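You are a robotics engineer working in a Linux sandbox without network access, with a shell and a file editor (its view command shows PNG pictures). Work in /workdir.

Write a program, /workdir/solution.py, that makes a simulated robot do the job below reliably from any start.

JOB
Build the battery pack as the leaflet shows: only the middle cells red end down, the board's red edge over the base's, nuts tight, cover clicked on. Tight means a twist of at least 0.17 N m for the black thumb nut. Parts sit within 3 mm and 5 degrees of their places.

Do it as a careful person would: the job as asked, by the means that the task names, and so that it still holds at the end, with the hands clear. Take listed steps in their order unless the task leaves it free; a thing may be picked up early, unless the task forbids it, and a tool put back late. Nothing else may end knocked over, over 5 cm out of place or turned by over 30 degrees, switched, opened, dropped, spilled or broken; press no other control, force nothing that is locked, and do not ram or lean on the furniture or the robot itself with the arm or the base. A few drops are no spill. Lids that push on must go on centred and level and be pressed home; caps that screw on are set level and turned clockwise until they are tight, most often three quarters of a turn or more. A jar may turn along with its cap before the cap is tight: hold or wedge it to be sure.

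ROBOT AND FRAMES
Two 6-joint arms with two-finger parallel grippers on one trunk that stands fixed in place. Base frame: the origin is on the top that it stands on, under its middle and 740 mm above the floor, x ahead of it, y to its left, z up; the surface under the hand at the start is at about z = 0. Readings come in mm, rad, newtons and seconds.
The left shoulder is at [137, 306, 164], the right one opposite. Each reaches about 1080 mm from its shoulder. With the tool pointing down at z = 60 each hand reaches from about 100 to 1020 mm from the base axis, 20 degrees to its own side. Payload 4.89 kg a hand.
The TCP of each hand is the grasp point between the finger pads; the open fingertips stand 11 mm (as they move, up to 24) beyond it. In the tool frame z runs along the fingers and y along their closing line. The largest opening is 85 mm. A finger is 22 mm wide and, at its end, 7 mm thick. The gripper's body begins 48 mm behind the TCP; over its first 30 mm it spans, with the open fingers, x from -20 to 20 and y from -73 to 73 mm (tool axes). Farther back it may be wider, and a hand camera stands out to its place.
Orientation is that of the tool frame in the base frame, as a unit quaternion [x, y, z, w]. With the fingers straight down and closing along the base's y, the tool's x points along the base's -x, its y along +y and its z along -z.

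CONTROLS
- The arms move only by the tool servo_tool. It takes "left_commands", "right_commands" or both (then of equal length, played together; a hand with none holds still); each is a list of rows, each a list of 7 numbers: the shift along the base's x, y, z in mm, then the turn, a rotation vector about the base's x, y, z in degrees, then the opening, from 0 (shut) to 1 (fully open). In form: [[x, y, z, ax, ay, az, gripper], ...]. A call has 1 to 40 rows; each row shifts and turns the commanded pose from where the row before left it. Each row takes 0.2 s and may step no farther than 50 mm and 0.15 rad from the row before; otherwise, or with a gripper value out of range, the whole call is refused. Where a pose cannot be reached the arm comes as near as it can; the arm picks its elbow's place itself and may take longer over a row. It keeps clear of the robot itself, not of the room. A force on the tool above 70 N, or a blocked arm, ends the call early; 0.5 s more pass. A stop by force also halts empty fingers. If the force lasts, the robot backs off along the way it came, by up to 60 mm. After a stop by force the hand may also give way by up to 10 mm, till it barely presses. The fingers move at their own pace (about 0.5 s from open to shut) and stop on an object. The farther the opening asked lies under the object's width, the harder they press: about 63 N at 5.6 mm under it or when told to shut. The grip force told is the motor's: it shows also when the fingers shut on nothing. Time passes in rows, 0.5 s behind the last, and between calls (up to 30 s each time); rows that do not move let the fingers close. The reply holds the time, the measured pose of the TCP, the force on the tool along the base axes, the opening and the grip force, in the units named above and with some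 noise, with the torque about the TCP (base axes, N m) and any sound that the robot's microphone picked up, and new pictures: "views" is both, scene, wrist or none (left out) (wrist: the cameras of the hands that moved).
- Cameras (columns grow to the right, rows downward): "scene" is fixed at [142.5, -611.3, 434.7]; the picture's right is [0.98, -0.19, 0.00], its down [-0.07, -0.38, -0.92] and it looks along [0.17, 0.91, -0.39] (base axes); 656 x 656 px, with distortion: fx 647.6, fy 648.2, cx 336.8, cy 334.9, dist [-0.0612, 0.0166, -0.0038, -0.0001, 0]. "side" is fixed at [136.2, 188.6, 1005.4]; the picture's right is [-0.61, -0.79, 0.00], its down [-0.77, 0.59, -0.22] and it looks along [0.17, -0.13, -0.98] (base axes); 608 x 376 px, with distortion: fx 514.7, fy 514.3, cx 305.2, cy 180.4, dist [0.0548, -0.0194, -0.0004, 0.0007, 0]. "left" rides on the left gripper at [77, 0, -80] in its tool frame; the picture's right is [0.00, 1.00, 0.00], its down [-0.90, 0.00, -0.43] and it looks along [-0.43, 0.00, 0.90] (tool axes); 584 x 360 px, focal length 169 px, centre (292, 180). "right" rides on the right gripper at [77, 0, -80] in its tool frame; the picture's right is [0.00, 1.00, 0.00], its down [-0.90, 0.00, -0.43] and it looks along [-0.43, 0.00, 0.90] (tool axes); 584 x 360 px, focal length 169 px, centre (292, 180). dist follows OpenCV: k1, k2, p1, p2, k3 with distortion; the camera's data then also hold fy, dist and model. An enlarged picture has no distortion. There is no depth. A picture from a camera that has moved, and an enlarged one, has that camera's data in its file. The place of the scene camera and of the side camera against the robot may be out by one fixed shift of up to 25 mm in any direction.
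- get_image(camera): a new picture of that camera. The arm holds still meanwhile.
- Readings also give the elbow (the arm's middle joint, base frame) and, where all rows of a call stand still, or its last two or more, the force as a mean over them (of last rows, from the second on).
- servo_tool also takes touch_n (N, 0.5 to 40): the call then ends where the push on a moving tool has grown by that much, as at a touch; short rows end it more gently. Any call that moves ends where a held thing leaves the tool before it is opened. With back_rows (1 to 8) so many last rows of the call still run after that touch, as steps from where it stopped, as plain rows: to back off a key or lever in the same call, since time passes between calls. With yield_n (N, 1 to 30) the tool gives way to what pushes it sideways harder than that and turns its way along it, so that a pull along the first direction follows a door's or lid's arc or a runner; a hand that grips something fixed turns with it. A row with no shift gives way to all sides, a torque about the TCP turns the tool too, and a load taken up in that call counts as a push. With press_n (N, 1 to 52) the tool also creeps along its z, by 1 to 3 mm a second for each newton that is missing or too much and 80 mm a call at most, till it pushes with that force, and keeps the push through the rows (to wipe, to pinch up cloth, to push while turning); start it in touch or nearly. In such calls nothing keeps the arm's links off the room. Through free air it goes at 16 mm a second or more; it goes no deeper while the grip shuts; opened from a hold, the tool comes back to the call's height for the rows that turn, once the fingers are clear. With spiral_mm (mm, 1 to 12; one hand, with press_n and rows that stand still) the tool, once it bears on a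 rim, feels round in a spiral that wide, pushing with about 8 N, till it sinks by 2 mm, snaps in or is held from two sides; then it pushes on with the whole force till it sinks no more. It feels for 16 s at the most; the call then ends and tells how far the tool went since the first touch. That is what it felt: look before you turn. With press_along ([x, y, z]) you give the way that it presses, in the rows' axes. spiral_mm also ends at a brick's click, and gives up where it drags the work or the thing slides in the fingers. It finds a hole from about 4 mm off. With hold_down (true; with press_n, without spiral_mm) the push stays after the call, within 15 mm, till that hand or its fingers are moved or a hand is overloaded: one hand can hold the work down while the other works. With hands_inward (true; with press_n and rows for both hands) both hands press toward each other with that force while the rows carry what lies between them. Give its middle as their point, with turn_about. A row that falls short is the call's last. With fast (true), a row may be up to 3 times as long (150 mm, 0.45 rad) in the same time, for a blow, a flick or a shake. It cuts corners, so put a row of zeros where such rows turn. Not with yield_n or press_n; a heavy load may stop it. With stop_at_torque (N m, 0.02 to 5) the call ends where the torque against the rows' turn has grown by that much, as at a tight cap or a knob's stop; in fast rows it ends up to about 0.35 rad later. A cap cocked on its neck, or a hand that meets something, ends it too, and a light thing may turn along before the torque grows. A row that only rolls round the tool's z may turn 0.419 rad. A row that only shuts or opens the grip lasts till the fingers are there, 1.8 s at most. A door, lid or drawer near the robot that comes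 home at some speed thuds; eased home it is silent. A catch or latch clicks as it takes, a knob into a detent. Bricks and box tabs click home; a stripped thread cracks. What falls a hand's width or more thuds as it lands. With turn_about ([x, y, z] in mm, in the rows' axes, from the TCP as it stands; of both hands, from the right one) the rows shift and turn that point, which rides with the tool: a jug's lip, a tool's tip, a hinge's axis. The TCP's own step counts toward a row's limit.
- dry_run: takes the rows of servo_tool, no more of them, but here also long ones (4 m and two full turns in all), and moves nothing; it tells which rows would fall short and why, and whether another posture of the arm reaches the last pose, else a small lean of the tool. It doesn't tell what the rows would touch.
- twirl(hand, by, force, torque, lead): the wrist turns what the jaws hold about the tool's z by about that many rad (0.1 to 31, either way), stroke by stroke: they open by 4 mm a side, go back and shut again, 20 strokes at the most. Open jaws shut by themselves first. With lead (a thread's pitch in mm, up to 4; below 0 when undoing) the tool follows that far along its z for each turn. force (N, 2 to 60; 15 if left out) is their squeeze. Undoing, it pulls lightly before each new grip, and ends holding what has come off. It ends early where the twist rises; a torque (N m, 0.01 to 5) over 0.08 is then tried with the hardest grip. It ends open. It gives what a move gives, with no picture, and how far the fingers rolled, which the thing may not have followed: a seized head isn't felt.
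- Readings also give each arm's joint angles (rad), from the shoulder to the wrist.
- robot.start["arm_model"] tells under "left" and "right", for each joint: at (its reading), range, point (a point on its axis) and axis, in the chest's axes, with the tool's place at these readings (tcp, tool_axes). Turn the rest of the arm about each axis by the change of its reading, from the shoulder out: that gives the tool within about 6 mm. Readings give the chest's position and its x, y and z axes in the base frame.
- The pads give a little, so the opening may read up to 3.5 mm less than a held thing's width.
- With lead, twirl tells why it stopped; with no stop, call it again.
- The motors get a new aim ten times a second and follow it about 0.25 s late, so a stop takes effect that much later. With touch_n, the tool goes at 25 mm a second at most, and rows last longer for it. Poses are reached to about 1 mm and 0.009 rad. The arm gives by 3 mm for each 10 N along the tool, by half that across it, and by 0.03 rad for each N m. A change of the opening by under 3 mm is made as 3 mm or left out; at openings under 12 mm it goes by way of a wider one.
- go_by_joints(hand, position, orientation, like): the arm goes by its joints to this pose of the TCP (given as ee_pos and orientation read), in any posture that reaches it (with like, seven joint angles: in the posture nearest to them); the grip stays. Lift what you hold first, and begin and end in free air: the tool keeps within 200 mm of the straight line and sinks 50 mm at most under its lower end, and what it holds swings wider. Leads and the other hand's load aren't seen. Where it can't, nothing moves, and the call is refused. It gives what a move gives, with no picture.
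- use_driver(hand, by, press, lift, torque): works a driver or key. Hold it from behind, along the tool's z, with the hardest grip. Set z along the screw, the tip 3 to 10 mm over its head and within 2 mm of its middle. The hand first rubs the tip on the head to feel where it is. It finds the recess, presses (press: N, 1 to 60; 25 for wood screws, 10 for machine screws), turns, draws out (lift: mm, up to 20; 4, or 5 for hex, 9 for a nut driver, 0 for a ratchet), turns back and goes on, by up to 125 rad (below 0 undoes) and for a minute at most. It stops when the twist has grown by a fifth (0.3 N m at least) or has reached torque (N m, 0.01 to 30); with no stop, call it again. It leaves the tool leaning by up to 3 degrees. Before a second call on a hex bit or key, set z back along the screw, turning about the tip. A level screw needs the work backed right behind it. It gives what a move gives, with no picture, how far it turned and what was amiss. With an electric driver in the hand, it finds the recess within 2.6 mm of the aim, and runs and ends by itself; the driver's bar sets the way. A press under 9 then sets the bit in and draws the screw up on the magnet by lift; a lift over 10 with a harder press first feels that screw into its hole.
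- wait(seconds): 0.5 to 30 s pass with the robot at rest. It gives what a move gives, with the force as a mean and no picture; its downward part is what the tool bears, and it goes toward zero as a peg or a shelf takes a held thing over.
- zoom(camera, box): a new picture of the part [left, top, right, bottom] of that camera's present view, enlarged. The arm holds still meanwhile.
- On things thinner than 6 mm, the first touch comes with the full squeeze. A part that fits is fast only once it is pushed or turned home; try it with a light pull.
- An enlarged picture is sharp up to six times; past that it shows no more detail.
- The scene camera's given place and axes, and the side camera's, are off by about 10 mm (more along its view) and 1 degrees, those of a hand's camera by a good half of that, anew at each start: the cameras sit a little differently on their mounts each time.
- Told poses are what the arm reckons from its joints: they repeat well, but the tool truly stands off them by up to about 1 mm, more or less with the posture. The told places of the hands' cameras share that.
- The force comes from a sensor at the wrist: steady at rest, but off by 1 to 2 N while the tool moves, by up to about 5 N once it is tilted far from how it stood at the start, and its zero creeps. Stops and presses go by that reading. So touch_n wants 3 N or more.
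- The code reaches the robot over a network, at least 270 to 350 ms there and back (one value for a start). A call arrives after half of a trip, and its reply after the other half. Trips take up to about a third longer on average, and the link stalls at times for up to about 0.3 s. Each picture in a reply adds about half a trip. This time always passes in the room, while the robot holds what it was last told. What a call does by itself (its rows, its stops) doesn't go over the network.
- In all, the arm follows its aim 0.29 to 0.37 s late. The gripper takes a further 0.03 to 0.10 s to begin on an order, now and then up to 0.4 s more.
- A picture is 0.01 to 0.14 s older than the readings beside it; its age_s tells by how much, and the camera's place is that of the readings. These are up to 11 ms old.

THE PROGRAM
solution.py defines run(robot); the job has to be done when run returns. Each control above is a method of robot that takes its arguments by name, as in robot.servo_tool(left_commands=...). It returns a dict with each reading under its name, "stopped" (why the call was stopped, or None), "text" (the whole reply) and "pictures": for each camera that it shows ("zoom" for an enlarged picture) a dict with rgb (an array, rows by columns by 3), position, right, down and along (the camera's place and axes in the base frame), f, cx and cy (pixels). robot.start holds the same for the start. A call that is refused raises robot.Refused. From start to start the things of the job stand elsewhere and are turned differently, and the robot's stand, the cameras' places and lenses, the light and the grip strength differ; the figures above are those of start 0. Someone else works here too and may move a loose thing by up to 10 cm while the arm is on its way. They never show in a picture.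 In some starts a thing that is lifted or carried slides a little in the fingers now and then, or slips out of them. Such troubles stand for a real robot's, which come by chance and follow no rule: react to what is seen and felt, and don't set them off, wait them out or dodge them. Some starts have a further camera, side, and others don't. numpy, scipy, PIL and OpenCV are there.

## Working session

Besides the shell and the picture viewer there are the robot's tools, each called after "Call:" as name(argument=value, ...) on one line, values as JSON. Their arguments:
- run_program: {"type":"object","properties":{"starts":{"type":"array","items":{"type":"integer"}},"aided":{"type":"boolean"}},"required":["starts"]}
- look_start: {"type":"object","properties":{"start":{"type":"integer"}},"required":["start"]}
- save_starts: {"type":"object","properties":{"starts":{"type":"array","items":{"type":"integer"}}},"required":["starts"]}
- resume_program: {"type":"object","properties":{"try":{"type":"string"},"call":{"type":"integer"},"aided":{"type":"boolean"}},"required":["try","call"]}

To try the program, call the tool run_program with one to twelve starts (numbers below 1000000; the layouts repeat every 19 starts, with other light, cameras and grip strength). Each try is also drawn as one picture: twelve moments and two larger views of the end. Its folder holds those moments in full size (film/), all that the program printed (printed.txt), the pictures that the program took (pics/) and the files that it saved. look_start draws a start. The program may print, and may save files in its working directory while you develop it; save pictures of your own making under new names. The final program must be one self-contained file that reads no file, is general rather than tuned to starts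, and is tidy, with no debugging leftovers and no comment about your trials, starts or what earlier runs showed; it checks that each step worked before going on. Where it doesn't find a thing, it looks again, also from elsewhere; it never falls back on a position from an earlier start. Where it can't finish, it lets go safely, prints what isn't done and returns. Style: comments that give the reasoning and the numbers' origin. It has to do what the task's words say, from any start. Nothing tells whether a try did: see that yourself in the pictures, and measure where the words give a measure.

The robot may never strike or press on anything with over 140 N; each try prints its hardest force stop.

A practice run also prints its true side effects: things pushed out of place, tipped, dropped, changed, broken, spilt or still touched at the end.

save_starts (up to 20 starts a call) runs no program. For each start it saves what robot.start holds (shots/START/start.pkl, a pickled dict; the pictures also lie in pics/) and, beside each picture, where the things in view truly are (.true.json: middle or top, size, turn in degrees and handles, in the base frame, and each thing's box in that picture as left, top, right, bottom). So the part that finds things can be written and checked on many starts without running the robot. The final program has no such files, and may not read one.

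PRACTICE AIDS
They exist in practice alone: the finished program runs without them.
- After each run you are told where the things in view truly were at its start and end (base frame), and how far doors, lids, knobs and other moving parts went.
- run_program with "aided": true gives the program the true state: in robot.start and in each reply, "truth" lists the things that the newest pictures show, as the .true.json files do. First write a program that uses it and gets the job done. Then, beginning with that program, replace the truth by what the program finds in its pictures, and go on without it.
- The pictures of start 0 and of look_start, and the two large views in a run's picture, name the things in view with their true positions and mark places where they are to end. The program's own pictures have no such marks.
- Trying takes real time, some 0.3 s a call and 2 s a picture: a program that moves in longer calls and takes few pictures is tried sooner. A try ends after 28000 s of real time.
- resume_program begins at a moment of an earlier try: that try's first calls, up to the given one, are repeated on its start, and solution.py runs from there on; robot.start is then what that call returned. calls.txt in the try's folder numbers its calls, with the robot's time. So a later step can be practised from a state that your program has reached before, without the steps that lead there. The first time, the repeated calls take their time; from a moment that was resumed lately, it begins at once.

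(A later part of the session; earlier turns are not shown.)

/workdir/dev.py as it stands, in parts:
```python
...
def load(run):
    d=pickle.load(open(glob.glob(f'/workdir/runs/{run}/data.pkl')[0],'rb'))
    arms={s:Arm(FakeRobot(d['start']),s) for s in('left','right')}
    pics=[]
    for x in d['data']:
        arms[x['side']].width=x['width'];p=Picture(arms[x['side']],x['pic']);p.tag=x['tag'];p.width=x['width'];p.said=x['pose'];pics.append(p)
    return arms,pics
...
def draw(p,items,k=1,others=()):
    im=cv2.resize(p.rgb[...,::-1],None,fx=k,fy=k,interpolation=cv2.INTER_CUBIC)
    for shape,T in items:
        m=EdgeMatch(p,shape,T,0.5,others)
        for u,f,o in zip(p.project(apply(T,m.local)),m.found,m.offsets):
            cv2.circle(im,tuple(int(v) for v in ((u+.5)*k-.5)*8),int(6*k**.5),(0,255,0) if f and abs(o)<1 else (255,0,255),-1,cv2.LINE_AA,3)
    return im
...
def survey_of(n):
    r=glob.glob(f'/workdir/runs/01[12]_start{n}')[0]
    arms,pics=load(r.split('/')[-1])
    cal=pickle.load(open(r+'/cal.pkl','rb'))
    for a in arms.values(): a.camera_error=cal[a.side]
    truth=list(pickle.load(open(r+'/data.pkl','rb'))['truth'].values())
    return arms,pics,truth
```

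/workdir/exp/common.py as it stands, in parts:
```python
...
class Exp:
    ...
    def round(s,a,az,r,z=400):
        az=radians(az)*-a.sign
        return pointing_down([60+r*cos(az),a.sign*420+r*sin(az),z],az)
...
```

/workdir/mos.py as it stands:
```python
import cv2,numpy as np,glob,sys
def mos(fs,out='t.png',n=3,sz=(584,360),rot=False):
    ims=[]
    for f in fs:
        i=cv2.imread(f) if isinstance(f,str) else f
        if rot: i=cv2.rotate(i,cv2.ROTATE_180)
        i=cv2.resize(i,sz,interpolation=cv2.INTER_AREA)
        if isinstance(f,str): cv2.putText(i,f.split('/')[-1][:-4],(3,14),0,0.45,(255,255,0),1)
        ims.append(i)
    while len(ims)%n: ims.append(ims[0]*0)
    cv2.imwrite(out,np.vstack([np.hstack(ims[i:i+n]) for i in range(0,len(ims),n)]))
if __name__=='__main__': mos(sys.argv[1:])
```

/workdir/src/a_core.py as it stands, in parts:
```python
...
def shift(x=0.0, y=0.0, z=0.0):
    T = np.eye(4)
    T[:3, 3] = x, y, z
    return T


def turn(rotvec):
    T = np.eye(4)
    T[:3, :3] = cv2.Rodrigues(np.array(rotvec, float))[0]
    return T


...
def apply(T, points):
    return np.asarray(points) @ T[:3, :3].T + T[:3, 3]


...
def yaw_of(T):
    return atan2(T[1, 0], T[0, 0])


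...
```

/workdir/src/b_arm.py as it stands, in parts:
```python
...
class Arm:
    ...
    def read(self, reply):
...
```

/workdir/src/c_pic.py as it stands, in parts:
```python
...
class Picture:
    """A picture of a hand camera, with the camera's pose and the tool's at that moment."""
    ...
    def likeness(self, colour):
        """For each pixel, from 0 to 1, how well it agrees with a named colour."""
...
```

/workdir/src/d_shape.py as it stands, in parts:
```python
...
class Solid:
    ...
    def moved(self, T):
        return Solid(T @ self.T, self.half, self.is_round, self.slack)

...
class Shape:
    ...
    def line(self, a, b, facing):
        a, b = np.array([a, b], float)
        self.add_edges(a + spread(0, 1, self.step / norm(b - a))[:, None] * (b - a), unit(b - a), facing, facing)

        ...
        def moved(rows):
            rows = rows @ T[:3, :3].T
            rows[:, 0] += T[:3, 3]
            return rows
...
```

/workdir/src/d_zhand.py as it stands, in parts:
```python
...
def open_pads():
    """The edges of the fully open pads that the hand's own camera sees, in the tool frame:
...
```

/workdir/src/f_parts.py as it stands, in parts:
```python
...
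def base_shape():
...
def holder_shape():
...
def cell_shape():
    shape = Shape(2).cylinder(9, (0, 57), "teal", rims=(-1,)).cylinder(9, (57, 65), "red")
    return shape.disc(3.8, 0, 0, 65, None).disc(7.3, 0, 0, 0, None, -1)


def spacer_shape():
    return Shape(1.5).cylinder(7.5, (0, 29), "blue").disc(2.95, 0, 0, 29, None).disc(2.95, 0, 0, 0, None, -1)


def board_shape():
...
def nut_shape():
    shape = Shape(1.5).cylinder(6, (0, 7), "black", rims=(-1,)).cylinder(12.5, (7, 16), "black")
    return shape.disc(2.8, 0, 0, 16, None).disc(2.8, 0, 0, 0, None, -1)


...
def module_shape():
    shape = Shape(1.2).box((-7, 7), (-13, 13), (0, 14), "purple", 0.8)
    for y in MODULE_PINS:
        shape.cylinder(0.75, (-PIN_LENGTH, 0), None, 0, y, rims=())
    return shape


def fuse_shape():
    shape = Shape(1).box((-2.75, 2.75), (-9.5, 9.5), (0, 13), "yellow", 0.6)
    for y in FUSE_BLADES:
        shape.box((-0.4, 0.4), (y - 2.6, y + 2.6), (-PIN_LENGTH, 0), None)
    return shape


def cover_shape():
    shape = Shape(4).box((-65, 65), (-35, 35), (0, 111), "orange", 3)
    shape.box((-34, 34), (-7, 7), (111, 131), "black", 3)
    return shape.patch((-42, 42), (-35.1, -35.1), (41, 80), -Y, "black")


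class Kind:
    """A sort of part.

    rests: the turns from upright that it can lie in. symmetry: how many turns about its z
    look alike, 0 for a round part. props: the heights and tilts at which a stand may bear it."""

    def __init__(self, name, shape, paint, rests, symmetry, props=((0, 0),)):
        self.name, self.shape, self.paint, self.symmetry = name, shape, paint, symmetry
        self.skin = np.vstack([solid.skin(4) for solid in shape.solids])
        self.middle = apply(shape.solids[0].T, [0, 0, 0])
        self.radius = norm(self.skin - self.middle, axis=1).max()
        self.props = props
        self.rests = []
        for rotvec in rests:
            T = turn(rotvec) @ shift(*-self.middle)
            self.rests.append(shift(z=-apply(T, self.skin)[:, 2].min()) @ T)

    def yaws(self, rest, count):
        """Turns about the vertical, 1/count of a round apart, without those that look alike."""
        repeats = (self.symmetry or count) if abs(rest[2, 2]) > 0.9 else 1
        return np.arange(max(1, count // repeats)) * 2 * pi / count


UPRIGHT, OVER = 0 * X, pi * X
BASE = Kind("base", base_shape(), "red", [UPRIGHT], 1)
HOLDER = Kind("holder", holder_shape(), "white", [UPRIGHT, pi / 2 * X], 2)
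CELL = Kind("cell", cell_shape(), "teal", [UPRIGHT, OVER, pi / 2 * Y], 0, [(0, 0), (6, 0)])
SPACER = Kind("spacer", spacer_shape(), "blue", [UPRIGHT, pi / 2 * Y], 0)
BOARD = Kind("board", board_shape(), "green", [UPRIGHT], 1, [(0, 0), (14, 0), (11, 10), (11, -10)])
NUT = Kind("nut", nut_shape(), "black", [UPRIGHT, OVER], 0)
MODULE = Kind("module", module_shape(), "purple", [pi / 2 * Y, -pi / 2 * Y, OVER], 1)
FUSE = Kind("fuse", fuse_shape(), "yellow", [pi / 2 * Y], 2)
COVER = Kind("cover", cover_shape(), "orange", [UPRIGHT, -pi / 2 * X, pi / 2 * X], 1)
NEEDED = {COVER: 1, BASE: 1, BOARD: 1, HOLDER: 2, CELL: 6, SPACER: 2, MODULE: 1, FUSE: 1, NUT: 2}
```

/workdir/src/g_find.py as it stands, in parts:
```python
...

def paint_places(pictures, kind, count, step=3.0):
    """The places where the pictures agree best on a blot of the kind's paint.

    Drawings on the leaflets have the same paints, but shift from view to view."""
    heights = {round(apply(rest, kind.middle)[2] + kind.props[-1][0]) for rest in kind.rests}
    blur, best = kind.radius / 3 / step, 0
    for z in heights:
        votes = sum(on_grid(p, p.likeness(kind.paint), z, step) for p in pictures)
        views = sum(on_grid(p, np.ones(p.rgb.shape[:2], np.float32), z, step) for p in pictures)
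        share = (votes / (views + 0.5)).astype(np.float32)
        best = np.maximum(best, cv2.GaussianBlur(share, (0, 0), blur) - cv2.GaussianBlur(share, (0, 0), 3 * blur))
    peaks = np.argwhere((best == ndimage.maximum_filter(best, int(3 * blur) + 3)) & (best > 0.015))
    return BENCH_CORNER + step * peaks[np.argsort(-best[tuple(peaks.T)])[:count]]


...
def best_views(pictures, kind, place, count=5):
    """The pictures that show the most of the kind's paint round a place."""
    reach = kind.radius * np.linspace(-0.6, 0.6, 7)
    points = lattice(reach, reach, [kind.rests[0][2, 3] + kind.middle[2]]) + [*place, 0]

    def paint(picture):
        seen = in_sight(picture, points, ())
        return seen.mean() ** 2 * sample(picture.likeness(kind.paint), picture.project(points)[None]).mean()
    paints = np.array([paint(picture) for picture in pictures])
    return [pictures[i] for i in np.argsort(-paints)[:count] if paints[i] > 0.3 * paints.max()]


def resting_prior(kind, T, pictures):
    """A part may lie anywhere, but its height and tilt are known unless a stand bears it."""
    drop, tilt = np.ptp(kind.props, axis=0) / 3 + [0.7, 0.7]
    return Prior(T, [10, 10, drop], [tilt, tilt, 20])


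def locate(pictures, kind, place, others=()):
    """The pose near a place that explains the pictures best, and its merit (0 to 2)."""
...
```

```bash
cd /workdir && python - <<'E'
s=open('src/f_parts.py').read()
s=s[:s.index('class Kind:')]+'''class Kind:
    """A sort of part.

    paints: the colours by which it is first picked out. rests: the turns from upright in
    which it can lie. symmetry: how many turns about its z look alike, 0 for a round part.
    props: the heights and tilts (degrees) at which it may be borne, and play: how far off
    these it may be."""

    def __init__(self, name, shape, paints, rests, symmetry, props=((0, 0),), play=(0.7, 0.7)):
        self.name, self.shape, self.paints, self.symmetry = name, shape, paints, symmetry
        self.props, self.play = props, play
        self.skin = np.vstack([solid.skin(4) for solid in shape.solids])
        self.middle = shape.spots[np.isin(shape.colours, paints), 0].mean(axis=0)
        if not symmetry:
            self.middle[:2] = 0
        self.radius = norm(self.skin - self.middle, axis=1).max()
        self.rests = []
        for rotvec in rests:
            T = turn(rotvec) @ shift(*-self.middle)
            self.rests.append(shift(z=-apply(T, self.skin)[:, 2].min()) @ T)

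    def yaws(self, rest, count):
        """Turns about the vertical, 1/count of a round apart, without those that look alike."""
        repeats = (self.symmetry or count) if abs(rest[2, 2]) > 0.9 else 1
        return np.arange(max(1, count // repeats)) * 2 * pi / count


UPRIGHT, OVER = 0 * X, pi * X
BASE = Kind("base", base_shape(), ["black"], [UPRIGHT], 1)
HOLDER = Kind("holder", holder_shape(), ["white"], [UPRIGHT], 2)
# Cells stand on the bench or 6 mm higher in their rack; the board may lean on its cradle.
CELL = Kind("cell", cell_shape(), ["teal", "red"], [UPRIGHT, OVER, pi / 2 * Y], 0, [(0, 0), (6, 0)])
SPACER = Kind("spacer", spacer_shape(), ["blue"], [UPRIGHT, pi / 2 * Y], 0)
BOARD = Kind("board", board_shape(), ["green"], [UPRIGHT], 1, [(0, 0), (14, 0), (11, 10), (11, -10)], (6, 8))
NUT = Kind("nut", nut_shape(), ["black"], [UPRIGHT, OVER], 0)
MODULE = Kind("module", module_shape(), ["purple"], [pi / 2 * Y, -pi / 2 * Y, OVER], 1)
FUSE = Kind("fuse", fuse_shape(), ["yellow"], [pi / 2 * Y], 2)
COVER = Kind("cover", cover_shape(), ["orange"], [UPRIGHT, -pi / 2 * X, pi / 2 * X], 1)
NEEDED = {COVER: 1, BASE: 1, BOARD: 1, HOLDER: 2, CELL: 6, SPACER: 2, MODULE: 1, FUSE: 1, NUT: 2}


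class Part:
    """One real part and where it is thought to be."""

    def __init__(self, kind, pose):
        self.kind, self.pose = kind, pose

    @property
    def middle(self):
        return apply(self.pose, self.kind.middle)

    @property
    def skin(self):
        return apply(self.pose, self.kind.skin)

    @property
    def solids(self):
        return [solid.moved(self.pose) for solid in self.kind.shape.solids]

    def distance(self, points):
        return np.min([solid.distance(points) for solid in self.solids], axis=0)

    def overlaps(self, other):
        if norm(self.middle - other.middle) > self.kind.radius + other.kind.radius:
            return False
        return any(a.distance(np.vstack([b.skin, b.middle])).min() < -2.5 for a, b in ((self, other), (other, self)))


'''
open('src/f_parts.py','w').write(s)
s=open('src/g_find.py').read()
s=s.replace('''def paint_places(''','''def paint_of(picture, kind):
    return np.max([picture.likeness(colour) for colour in kind.paints], axis=0)


def paint_places(''')
s=s.replace('p.likeness(kind.paint)','paint_of(p, kind)').replace('picture.likeness(kind.paint)','paint_of(picture, kind)')
s=s.replace('''    heights = {round(apply(rest, kind.middle)[2] + kind.props[-1][0]) for rest in kind.rests}
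    blur, best = kind.radius / 3 / step, 0
''','''    heights = {round(apply(rest, kind.middle)[2] + kind.props[-1][0]) for rest in kind.rests}
    blur, best = np.ptp(kind.skin[:, :2], axis=0).mean() / 4 / step, 0
''')
s=s.replace('[kind.rests[0][2, 3] + kind.middle[2]]','[apply(kind.rests[0], kind.middle)[2]]')
s=s.replace('''def resting_prior(kind, T, pictures):
    """A part may lie anywhere, but its height and tilt are known unless a stand bears it."""
    drop, tilt = np.ptp(kind.props, axis=0) / 3 + [0.7, 0.7]
''','''def resting_prior(kind, T):
    """A part may lie anywhere, but its height and tilt are known within its play."""
    drop, tilt = kind.play
''').replace('resting_prior(kind, T, pictures)','resting_prior(kind, T)')
s+='''def find(pictures, kind, count, known, least=0.8):
    """Up to so many parts of a kind that are none of the known parts, the surest first."""
    found, others = [], [solid for part in known for solid in part.solids[:1]]
    places = [place for place in paint_places(pictures, kind, 40)
              if all(part.distance(np.array([[*place, part.middle[2]]]))[0] > 0 for part in known)]
    for place in places[:2 * count + 5]:
        merit, T = locate(pictures, kind, place, others)
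        if merit > least:
            found.append((merit, Part(kind, T)))
    parts = []
    for merit, part in sorted(found, key=lambda pair: -pair[0]):
        part.merit = merit
        if not any(part.overlaps(other) for other in [*known, *parts]):
            parts.append(part)
    return parts[:count]


'''
open('src/g_find.py','w').write(s)
E
cat > t1.py <<'E'
from dev import *
import time
names={'battery pack base':BASE,'cell holder':HOLDER,'teal cell':CELL,'blue spacer':SPACER,'black thumb nut':NUT,'orange pack cover':COVER,'green contact board':BOARD,'yellow blade fuse':FUSE,'purple balance module':MODULE}
def mid(k,T):
    return apply(T,(k.skin.min(0)+k.skin.max(0))/2)
for n in map(int,sys.argv[1:]):
    arms,pics,truth=survey_of(n);known=[];t0=time.time();line=[]
    for k,c in NEEDED.items():
        tr=[t for t in truth if names[t['name']] is k];out=[]
        ps=find(pics,k,c+1,known,.5);known+=ps[:c]
        for j,p in enumerate(ps):
            T=p.pose;e=[mid(k,T)-t['centre'] for t in tr] or [mid(k,T)];i=np.argmin(norm(e,axis=1))
            tilt=np.degrees(np.arccos(T[2,2]));s=f'{p.merit:.2f}'
            if j>=c: s=f'({s})'
            elif not tr: s+=f' at {mid(k,T).round()} t{tilt:.0f}'
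            else:
                dy=(np.degrees(yaw_of(T))-tr[i]["yaw"]+90)%(360/k.symmetry)-90 if k in(BASE,BOARD,HOLDER,COVER) else 0
                if norm(e[i])>2 or abs(tilt-tr[i]['tilt'])>2.5 or abs(dy)>2: s+=f' BAD e{e[i].round(1)} t{tilt-tr[i]["tilt"]:.0f} y{dy:.0f}'
            out.append(s)
        if len(ps)<c: out.append('MISSING')
        line.append(k.name+' '+' '.join(out))
    print(n,f'{time.time()-t0:.0f}s',' | '.join(line),flush=True)
    pickle.dump([(p.kind.name,p.pose) for p in known],open(f'/tmp/known{n}.pkl','wb'))
E
export OMP_NUM_THREADS=1 OPENBLAS_NUM_THREADS=1; (python t1.py 19 20 21 22 23 24 25 26 27 28 > /tmp/a.txt 2>&1 &  python t1.py 29 30 31 32 33 34 35 36 37 > /tmp/b.txt 2>&1; wait); cat /tmp/a.txt /tmp/b.txt
```

```text
19 26s cover 1.16 at [476. 338.  65.] t1 (0.70) | base 1.41 BAD e[ 8.8  1.5 -0.9] t1 y-3 (1.24) | board 1.36 BAD e[ 0.  -0.4  2.3] t-2 y1 | holder 1.87 1.46 BAD e[ 1.7 -0.2  0.9] t2 y3 (1.11) | cell 1.72 1.49 1.39 1.33 0.93 0.84 (0.72) | spacer 1.83 1.82 | module 1.54 | fuse 1.78 (1.42) | nut 1.87 1.85 (1.28)
20 23s cover 1.08 at [478. 256.  66.] t1 (0.63) | base 1.13 BAD e[ 0.2 -0.1 -0.2] t1 y-6 (0.82) | board 1.13 BAD e[ 1.7 -1.1  2.7] t-0 y1 (1.07) | holder 1.86 1.48 (1.42) | cell 1.20 BAD e[3.4 0.4 1.2] t2 y0 1.14 BAD e[2.4 0.8 1.9] t1 y0 1.04 0.79 BAD e[ 7.3 -4.7 -5.3] t-1 y0 0.78 BAD e[-1.7 -2.9 -0.2] t1 y0 0.71 BAD e[   1.6 -128.    -6.6] t-179 y0 (0.71) | spacer 1.48 1.12 BAD e[ 4.2 -0.1  0.7] t1 y0 | module 1.51 | fuse 1.74 BAD e[ 161.8 -539.5   -0.3] t-0 y0 (1.50) | nut 1.86 1.73 (1.25)
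21 24s cover 1.65 at [466. 303.  64.] t0 (0.66) | base 1.26 BAD e[-2.2 -1.  -0.7] t0 y3 (0.76) | board 1.54 (1.51) | holder 1.85 1.79 (1.62) | cell 1.54 1.44 1.41 1.33 0.94 0.87 (0.65) | spacer 1.92 1.63 (1.13) | module 1.56 | fuse 1.92 BAD e[ 460.6 -408.1   -0.2] t-0 y0 (1.78) | nut 1.93 1.85 (1.26)
22 25s cover 1.08 at [412. 247.  66.] t1 (0.70) | base 1.21 BAD e[-2.  -0.4 -1. ] t1 y-0 (0.84) | board 1.13 BAD e[ 0.8  3.  -0.7] t-0 y-1 | holder 1.30 BAD e[-2.   1.1 -0. ] t1 y-4 1.29 BAD e[-0.3  3.9 -1. ] t1 y3 (1.12) | cell 1.11 BAD e[-42.7 -19.1 -22.7] t90 y0 1.08 BAD e[429.2 605.2 -29.1] t90 y0 1.05 BAD e[-5.7 -3.7 -6. ] t1 y0 0.97 BAD e[-2.5 -0.2  1.1] t1 y0 0.96 BAD e[-3.8  1.1  0.1] t1 y0 0.91 BAD e[-3.9 -0.1 -0.1] t1 y0 (0.75) | spacer 1.32 1.26 BAD e[-85.3  36.8  -7.5] t90 y0 (1.23) | module 1.26 BAD e[-6.   0.9 -2.6] t1 y0 (1.19) | fuse 1.45 BAD e[-0.1  7.1 -0.2] t0 y0 (1.07) | nut 1.43 1.41 BAD e[ 0.9 -4.7 -0.4] t0 y0 (1.24)
23 25s cover 0.96 at [459. 239.  66.] t0 (0.68) | base 1.60 (0.89) | board 1.37 BAD e[-1.1  1.7  1.1] t1 y-0 (1.27) | holder 1.84 1.78 BAD e[-228.8  190.9    0.1] t0 y82 (1.36) | cell 1.45 BAD e[-4.1  0.2 -0.1] t1 y0 1.33 1.07 1.01 BAD e[ 2.5 -2.5 -0.5] t1 y0 0.79 BAD e[-5.1 -0.6 -0.2] t-1 y0 0.76 BAD e[ 1.5 -2.4  0.2] t-1 y0 (0.65) | spacer 1.94 BAD e[-121.9  145.    -7.5] t90 y0 1.48 BAD e[ 3.1 -1.1 -0.5] t1 y0 (1.37) | module 1.46 BAD e[-2.1  6.9 -0.2] t-0 y0 | fuse 1.47 BAD e[ 2.6 -2.   0.5] t-0 y0 (1.39) | nut 1.84 1.69 BAD e[-0.7 -1.9 -2.3] t0 y0 (1.32)
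24 203s cover 1.23 at [449. 402.  65.] t1 (0.64) | base 1.71 (0.84) | board 1.65 (1.62) | holder 1.92 1.64 (1.08) | cell 1.75 1.47 1.45 1.35 1.01 0.93 (0.74) | spacer 1.93 1.76 | module 1.60 BAD e[-1.7 -7.2  0.2] t0 y0 | fuse 1.64 (1.36) | nut 1.94 1.90 (1.28)
25 26s cover 1.54 at [462. 245.  65.] t0 (0.71) | base 1.05 BAD e[-25.4  -0.9  -0.1] t1 y180 (0.96) | board 1.25 BAD e[-1.3  1.4 -1.3] t1 y-1 | holder 1.85 BAD e[-349.4  -15.2   -0. ] t0 y16 1.72 (1.61) | cell 1.29 1.21 1.04 1.01 0.94 BAD e[2.3 0.1 0.4] t-0 y0 0.76 (0.71) | spacer 1.52 1.32 BAD e[-2.1 -2.7 -0.9] t0 y0 | module 1.53 BAD e[-2.2 -0.   0.3] t0 y0 | fuse 1.54 (1.31) | nut 1.69 BAD e[-2.6 -0.8  1.2] t0 y0 1.68 BAD e[-2.5 -0.4 -1. ] t0 y0 (1.31)
26 29s cover 1.46 at [400. 242.  35.] t90 (0.67) | base 1.20 BAD e[-2.3  1.1 -2.2] t1 y4 (0.86) | board 1.40 BAD e[0.2 2.4 1.1] t1 y0 (1.21) | holder 1.79 1.68 (1.12) | cell 1.43 1.37 BAD e[ 1.8 -0.5 -1.9] t1 y0 1.33 BAD e[ 2.2 -0.4 -1.4] t1 y0 1.06 0.96 BAD e[ 2.2 -1.5 -0.3] t-1 y0 0.79 BAD e[ 1.5 -1.4 -3.2] t-0 y0 (0.70) | spacer 1.60 1.43 BAD e[-170.2  231.7   -7.5] t90 y0 (1.29) | module 1.48 BAD e[ 0.9 -2.1 -0.7] t0 y0 (1.30) | fuse 1.68 (1.03) | nut 1.74 1.72 BAD e[-1.5  2.2 -0.9] t0 y0 (1.33)
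27 23s cover 1.31 at [467. 170.  67.] t2 (0.66) | base 1.27 BAD e[ 2.  -4.  -0.6] t1 y-2 (0.98) | board 1.11 BAD e[ 0.4  2.8 -0.4] t0 y3 | holder 1.76 1.55 BAD e[ 1.7 -0.1  0.4] t2 y2 (1.09) | cell 1.54 BAD e[ 3.2 -0.8 -0.6] t1 y0 1.32 BAD e[-2.2  1.2  1.3] t0 y0 1.21 BAD e[ 3.6 -1.  -3.3] t0 y0 1.18 BAD e[4.2 0.7 0.1] t1 y0 0.89 BAD e[ 4.2 -0.1  0.8] t-0 y0 0.77 BAD e[ 2.9 -0.8  0.7] t-1 y0 (0.68) | spacer 1.49 1.21 BAD e[-15.   81.6  -7.5] t90 y0 (0.91) | module 1.32 BAD e[-1.4 -1.9 -2.3] t0 y0 | fuse 1.45 BAD e[ 3.9  0.6 -3.1] t0 y0 | nut 1.91 1.80 (1.31)
Traceback (most recent call last):
  File "/workdir/t1.py", line 9, in <module>
    tr=[t for t in truth if names[t['name']] is k];out=[]
                            ~~~~~^^^^^^^^^^^
KeyError: 'leaflet'
29 26s cover 1.63 at [413. 272.  63.] t0 (0.64) | base 1.68 (1.14) | board 1.54 (1.48) | holder 1.78 1.50 (1.06) | cell 1.58 1.47 1.34 1.20 0.83 0.78 (0.65) | spacer 1.83 1.62 | module 1.63 (1.19) | fuse 1.48 BAD e[ 498.4 -550.9   -0.2] t-0 y0 (1.39) | nut 1.87 1.49 BAD e[2.  3.1 2.5] t180 y0 (1.27)
30 29s cover 1.23 at [409. 465.  33.] t91 (0.59) | base 1.78 (0.93) | board 1.58 (1.53) | holder 1.90 1.33 BAD e[-1.9  3.7  1.5] t1 y0 (1.06) | cell 1.88 1.62 1.43 1.41 0.86 0.82 BAD e[-0.1  2.   0.7] t-1 y0 (0.72) | spacer 1.95 1.76 | module 1.74 (1.07) | fuse 1.63 (1.41) | nut 1.81 1.65 BAD e[-0.4 -1.3  1.6] t0 y0 (1.27)
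31 24s cover 1.14 at [421. 277.  65.] t0 (0.63) | base 1.73 (0.86) | board 1.67 | holder 1.93 1.26 BAD e[-3.6  0.2  0.2] t1 y-5 (1.12) | cell 1.57 1.47 1.47 1.40 1.02 0.78 (0.68) | spacer 1.74 1.73 (0.71) | module 1.78 (1.26) | fuse 1.62 (1.60) | nut 1.93 1.93 (1.33)
32 24s cover 1.20 at [483. 216.  65.] t0 (0.77) | base 1.66 BAD e[-0.2  1.5 -1.4] t1 y1 (0.80) | board 1.56 (1.38) | holder 1.46 BAD e[ 1.7  5.6 -2.2] t2 y-2 1.40 BAD e[-0.7  0.8  0.7] t0 y-3 (1.11) | cell 1.45 1.42 1.33 1.31 BAD e[1.1 1.6 0.7] t0 y0 0.99 0.91 (0.60) | spacer 1.84 1.83 | module 1.63 | fuse 1.75 (0.97) | nut 1.77 BAD e[ 1.5  2.4 -1.5] t0 y0 1.70 (1.26)
33 23s cover 1.54 at [463. 145.  64.] t0 (0.72) | base 1.80 (0.85) | board 1.73 (1.64) | holder 1.58 1.55 BAD e[-257.8  174.2    0. ] t0 y42 (1.39) | cell 1.67 1.40 1.38 1.36 0.99 0.87 (0.75) | spacer 1.72 1.42 | module 1.53 BAD e[ 6.1  2.  -0.1] t-0 y0 | fuse 1.62 (0.81) | nut 1.92 1.81 (1.39)bash:  3187 Killed                     python t1.py 29 30 31 32 33 34 35 36 37 > /tmp/b.txt 2>&1
```

```bash
cd /workdir && cat runs/011_start2[0235]/printed.txt | grep -v park; cat > t2.py <<'E'
from dev import *
n=int(sys.argv[1])
arms,pics,truth=survey_of(n)
ims=[]
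items=[]
for t in truth:
    k={'battery pack base':BASE,'cell holder':HOLDER,'teal cell':CELL,'blue spacer':SPACER,'black thumb nut':NUT}.get(t['name'])
    if k: items.append((k.shape,shift(*t['centre'])@turn(Z*radians(t['yaw']))@turn(X*radians(t['tilt']))@shift(z=-t['size'][2]/2)))
sel=[pics[int(i)] for i in sys.argv[2:]]
mos([draw(p,items,1.5) for p in sel],'t.png',n=2,sz=(876,540))
E
python t2.py 22 2 3 6 13 15 24
```

```text
left 1.0 [ 1.42071903  4.66137275 10.11436127]
right 0.8120300751879699 [6.3549085  0.92614986 7.90910572]
no ik left [450. 460. 270.]
left 0.8571428571428571 [ 2.38422748 -4.73434605  7.45882147]
right 0.8308270676691729 [0.56361628 1.2796667  7.66602371]
no ik left [450. 460. 270.]
left 0.9924812030075187 [-0.25832733 -0.19882927 -0.51604593]
right 0.8195488721804511 [1.21577682 1.06367748 1.35024817]
no ik left [450. 460. 270.]
left 0.9962406015037594 [ 4.38932392 -2.471785   -5.81014518]
right 0.8421052631578947 [ -2.89248073   3.5411812  -14.93201481]
no ik left [450. 460. 270.]
```

View /workdir/t.png

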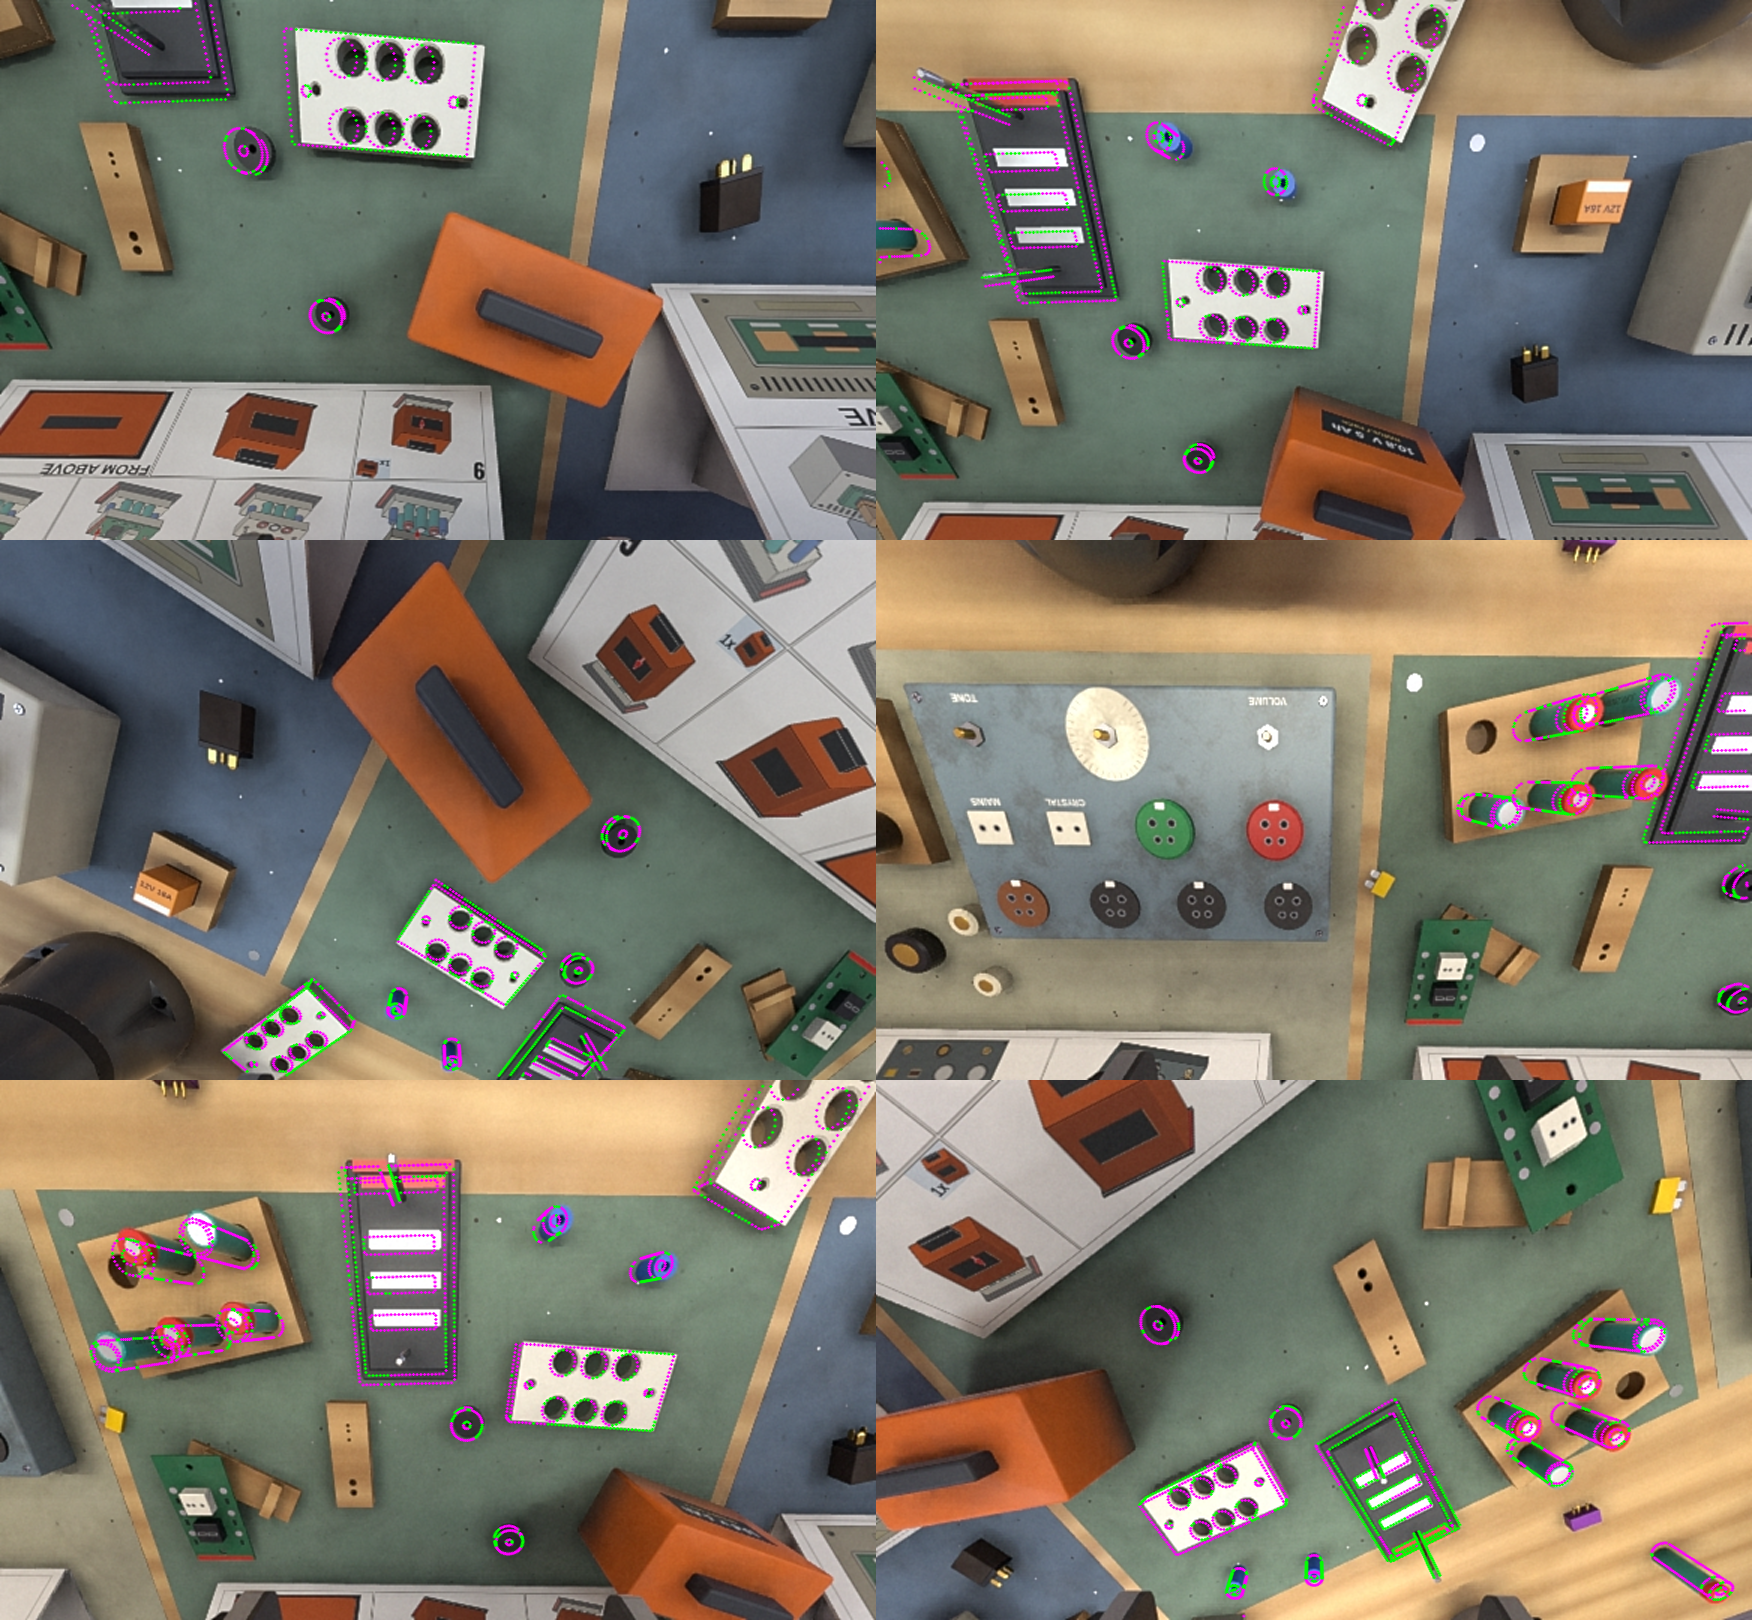

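```bash
cd /workdir && cat runs/012_start30/pics/002_zoom.json; ls runs/012_start30/pics | sed -n 9,24p; cat >> dev.py <<'E'

import json
def file_pic(path):
    d=json.load(open(path+'.json'));d['rgb']=cv2.imread(path+'.png')[...,::-1].copy();return d
E
python - <<'E'
from dev import *
ims=[]
for n in(30,32,34):
    arms,pics,truth=survey_of(n);a=arms['left'];a.width=85.2
    for i in(2,3):
        p=Picture(a,file_pic(f'runs/012_start{n}/pics/00{i}_zoom'));p.fingers=[]
        p.rgb=np.uint8(255*(p.rgb/255)**.6)
        ims.append(draw(p,[(open_pads(),p.tool)],1.5))
mos(ims,'t.png',n=2,sz=(876,540))
E
```

```text
{"position": [387.8, 525.0, 396.3], "right": [0.0009, 1.0, 0.0007], "down": [0.9027, -0.001, 0.4302], "along": [0.4302, 0.0002, -0.9027], "f": 662.8, "cx": 657.9, "cy": -137.0, "age_s": 0.025}001_zoom.json
001_zoom.png
002_zoom.json
002_zoom.png
003_zoom.json
003_zoom.png
004_zoom.json
004_zoom.png
005_zoom.json
005_zoom.png
006_zoom.json
006_zoom.png
015_zoom.json
015_zoom.png
018_zoom.json
018_zoom.png
```

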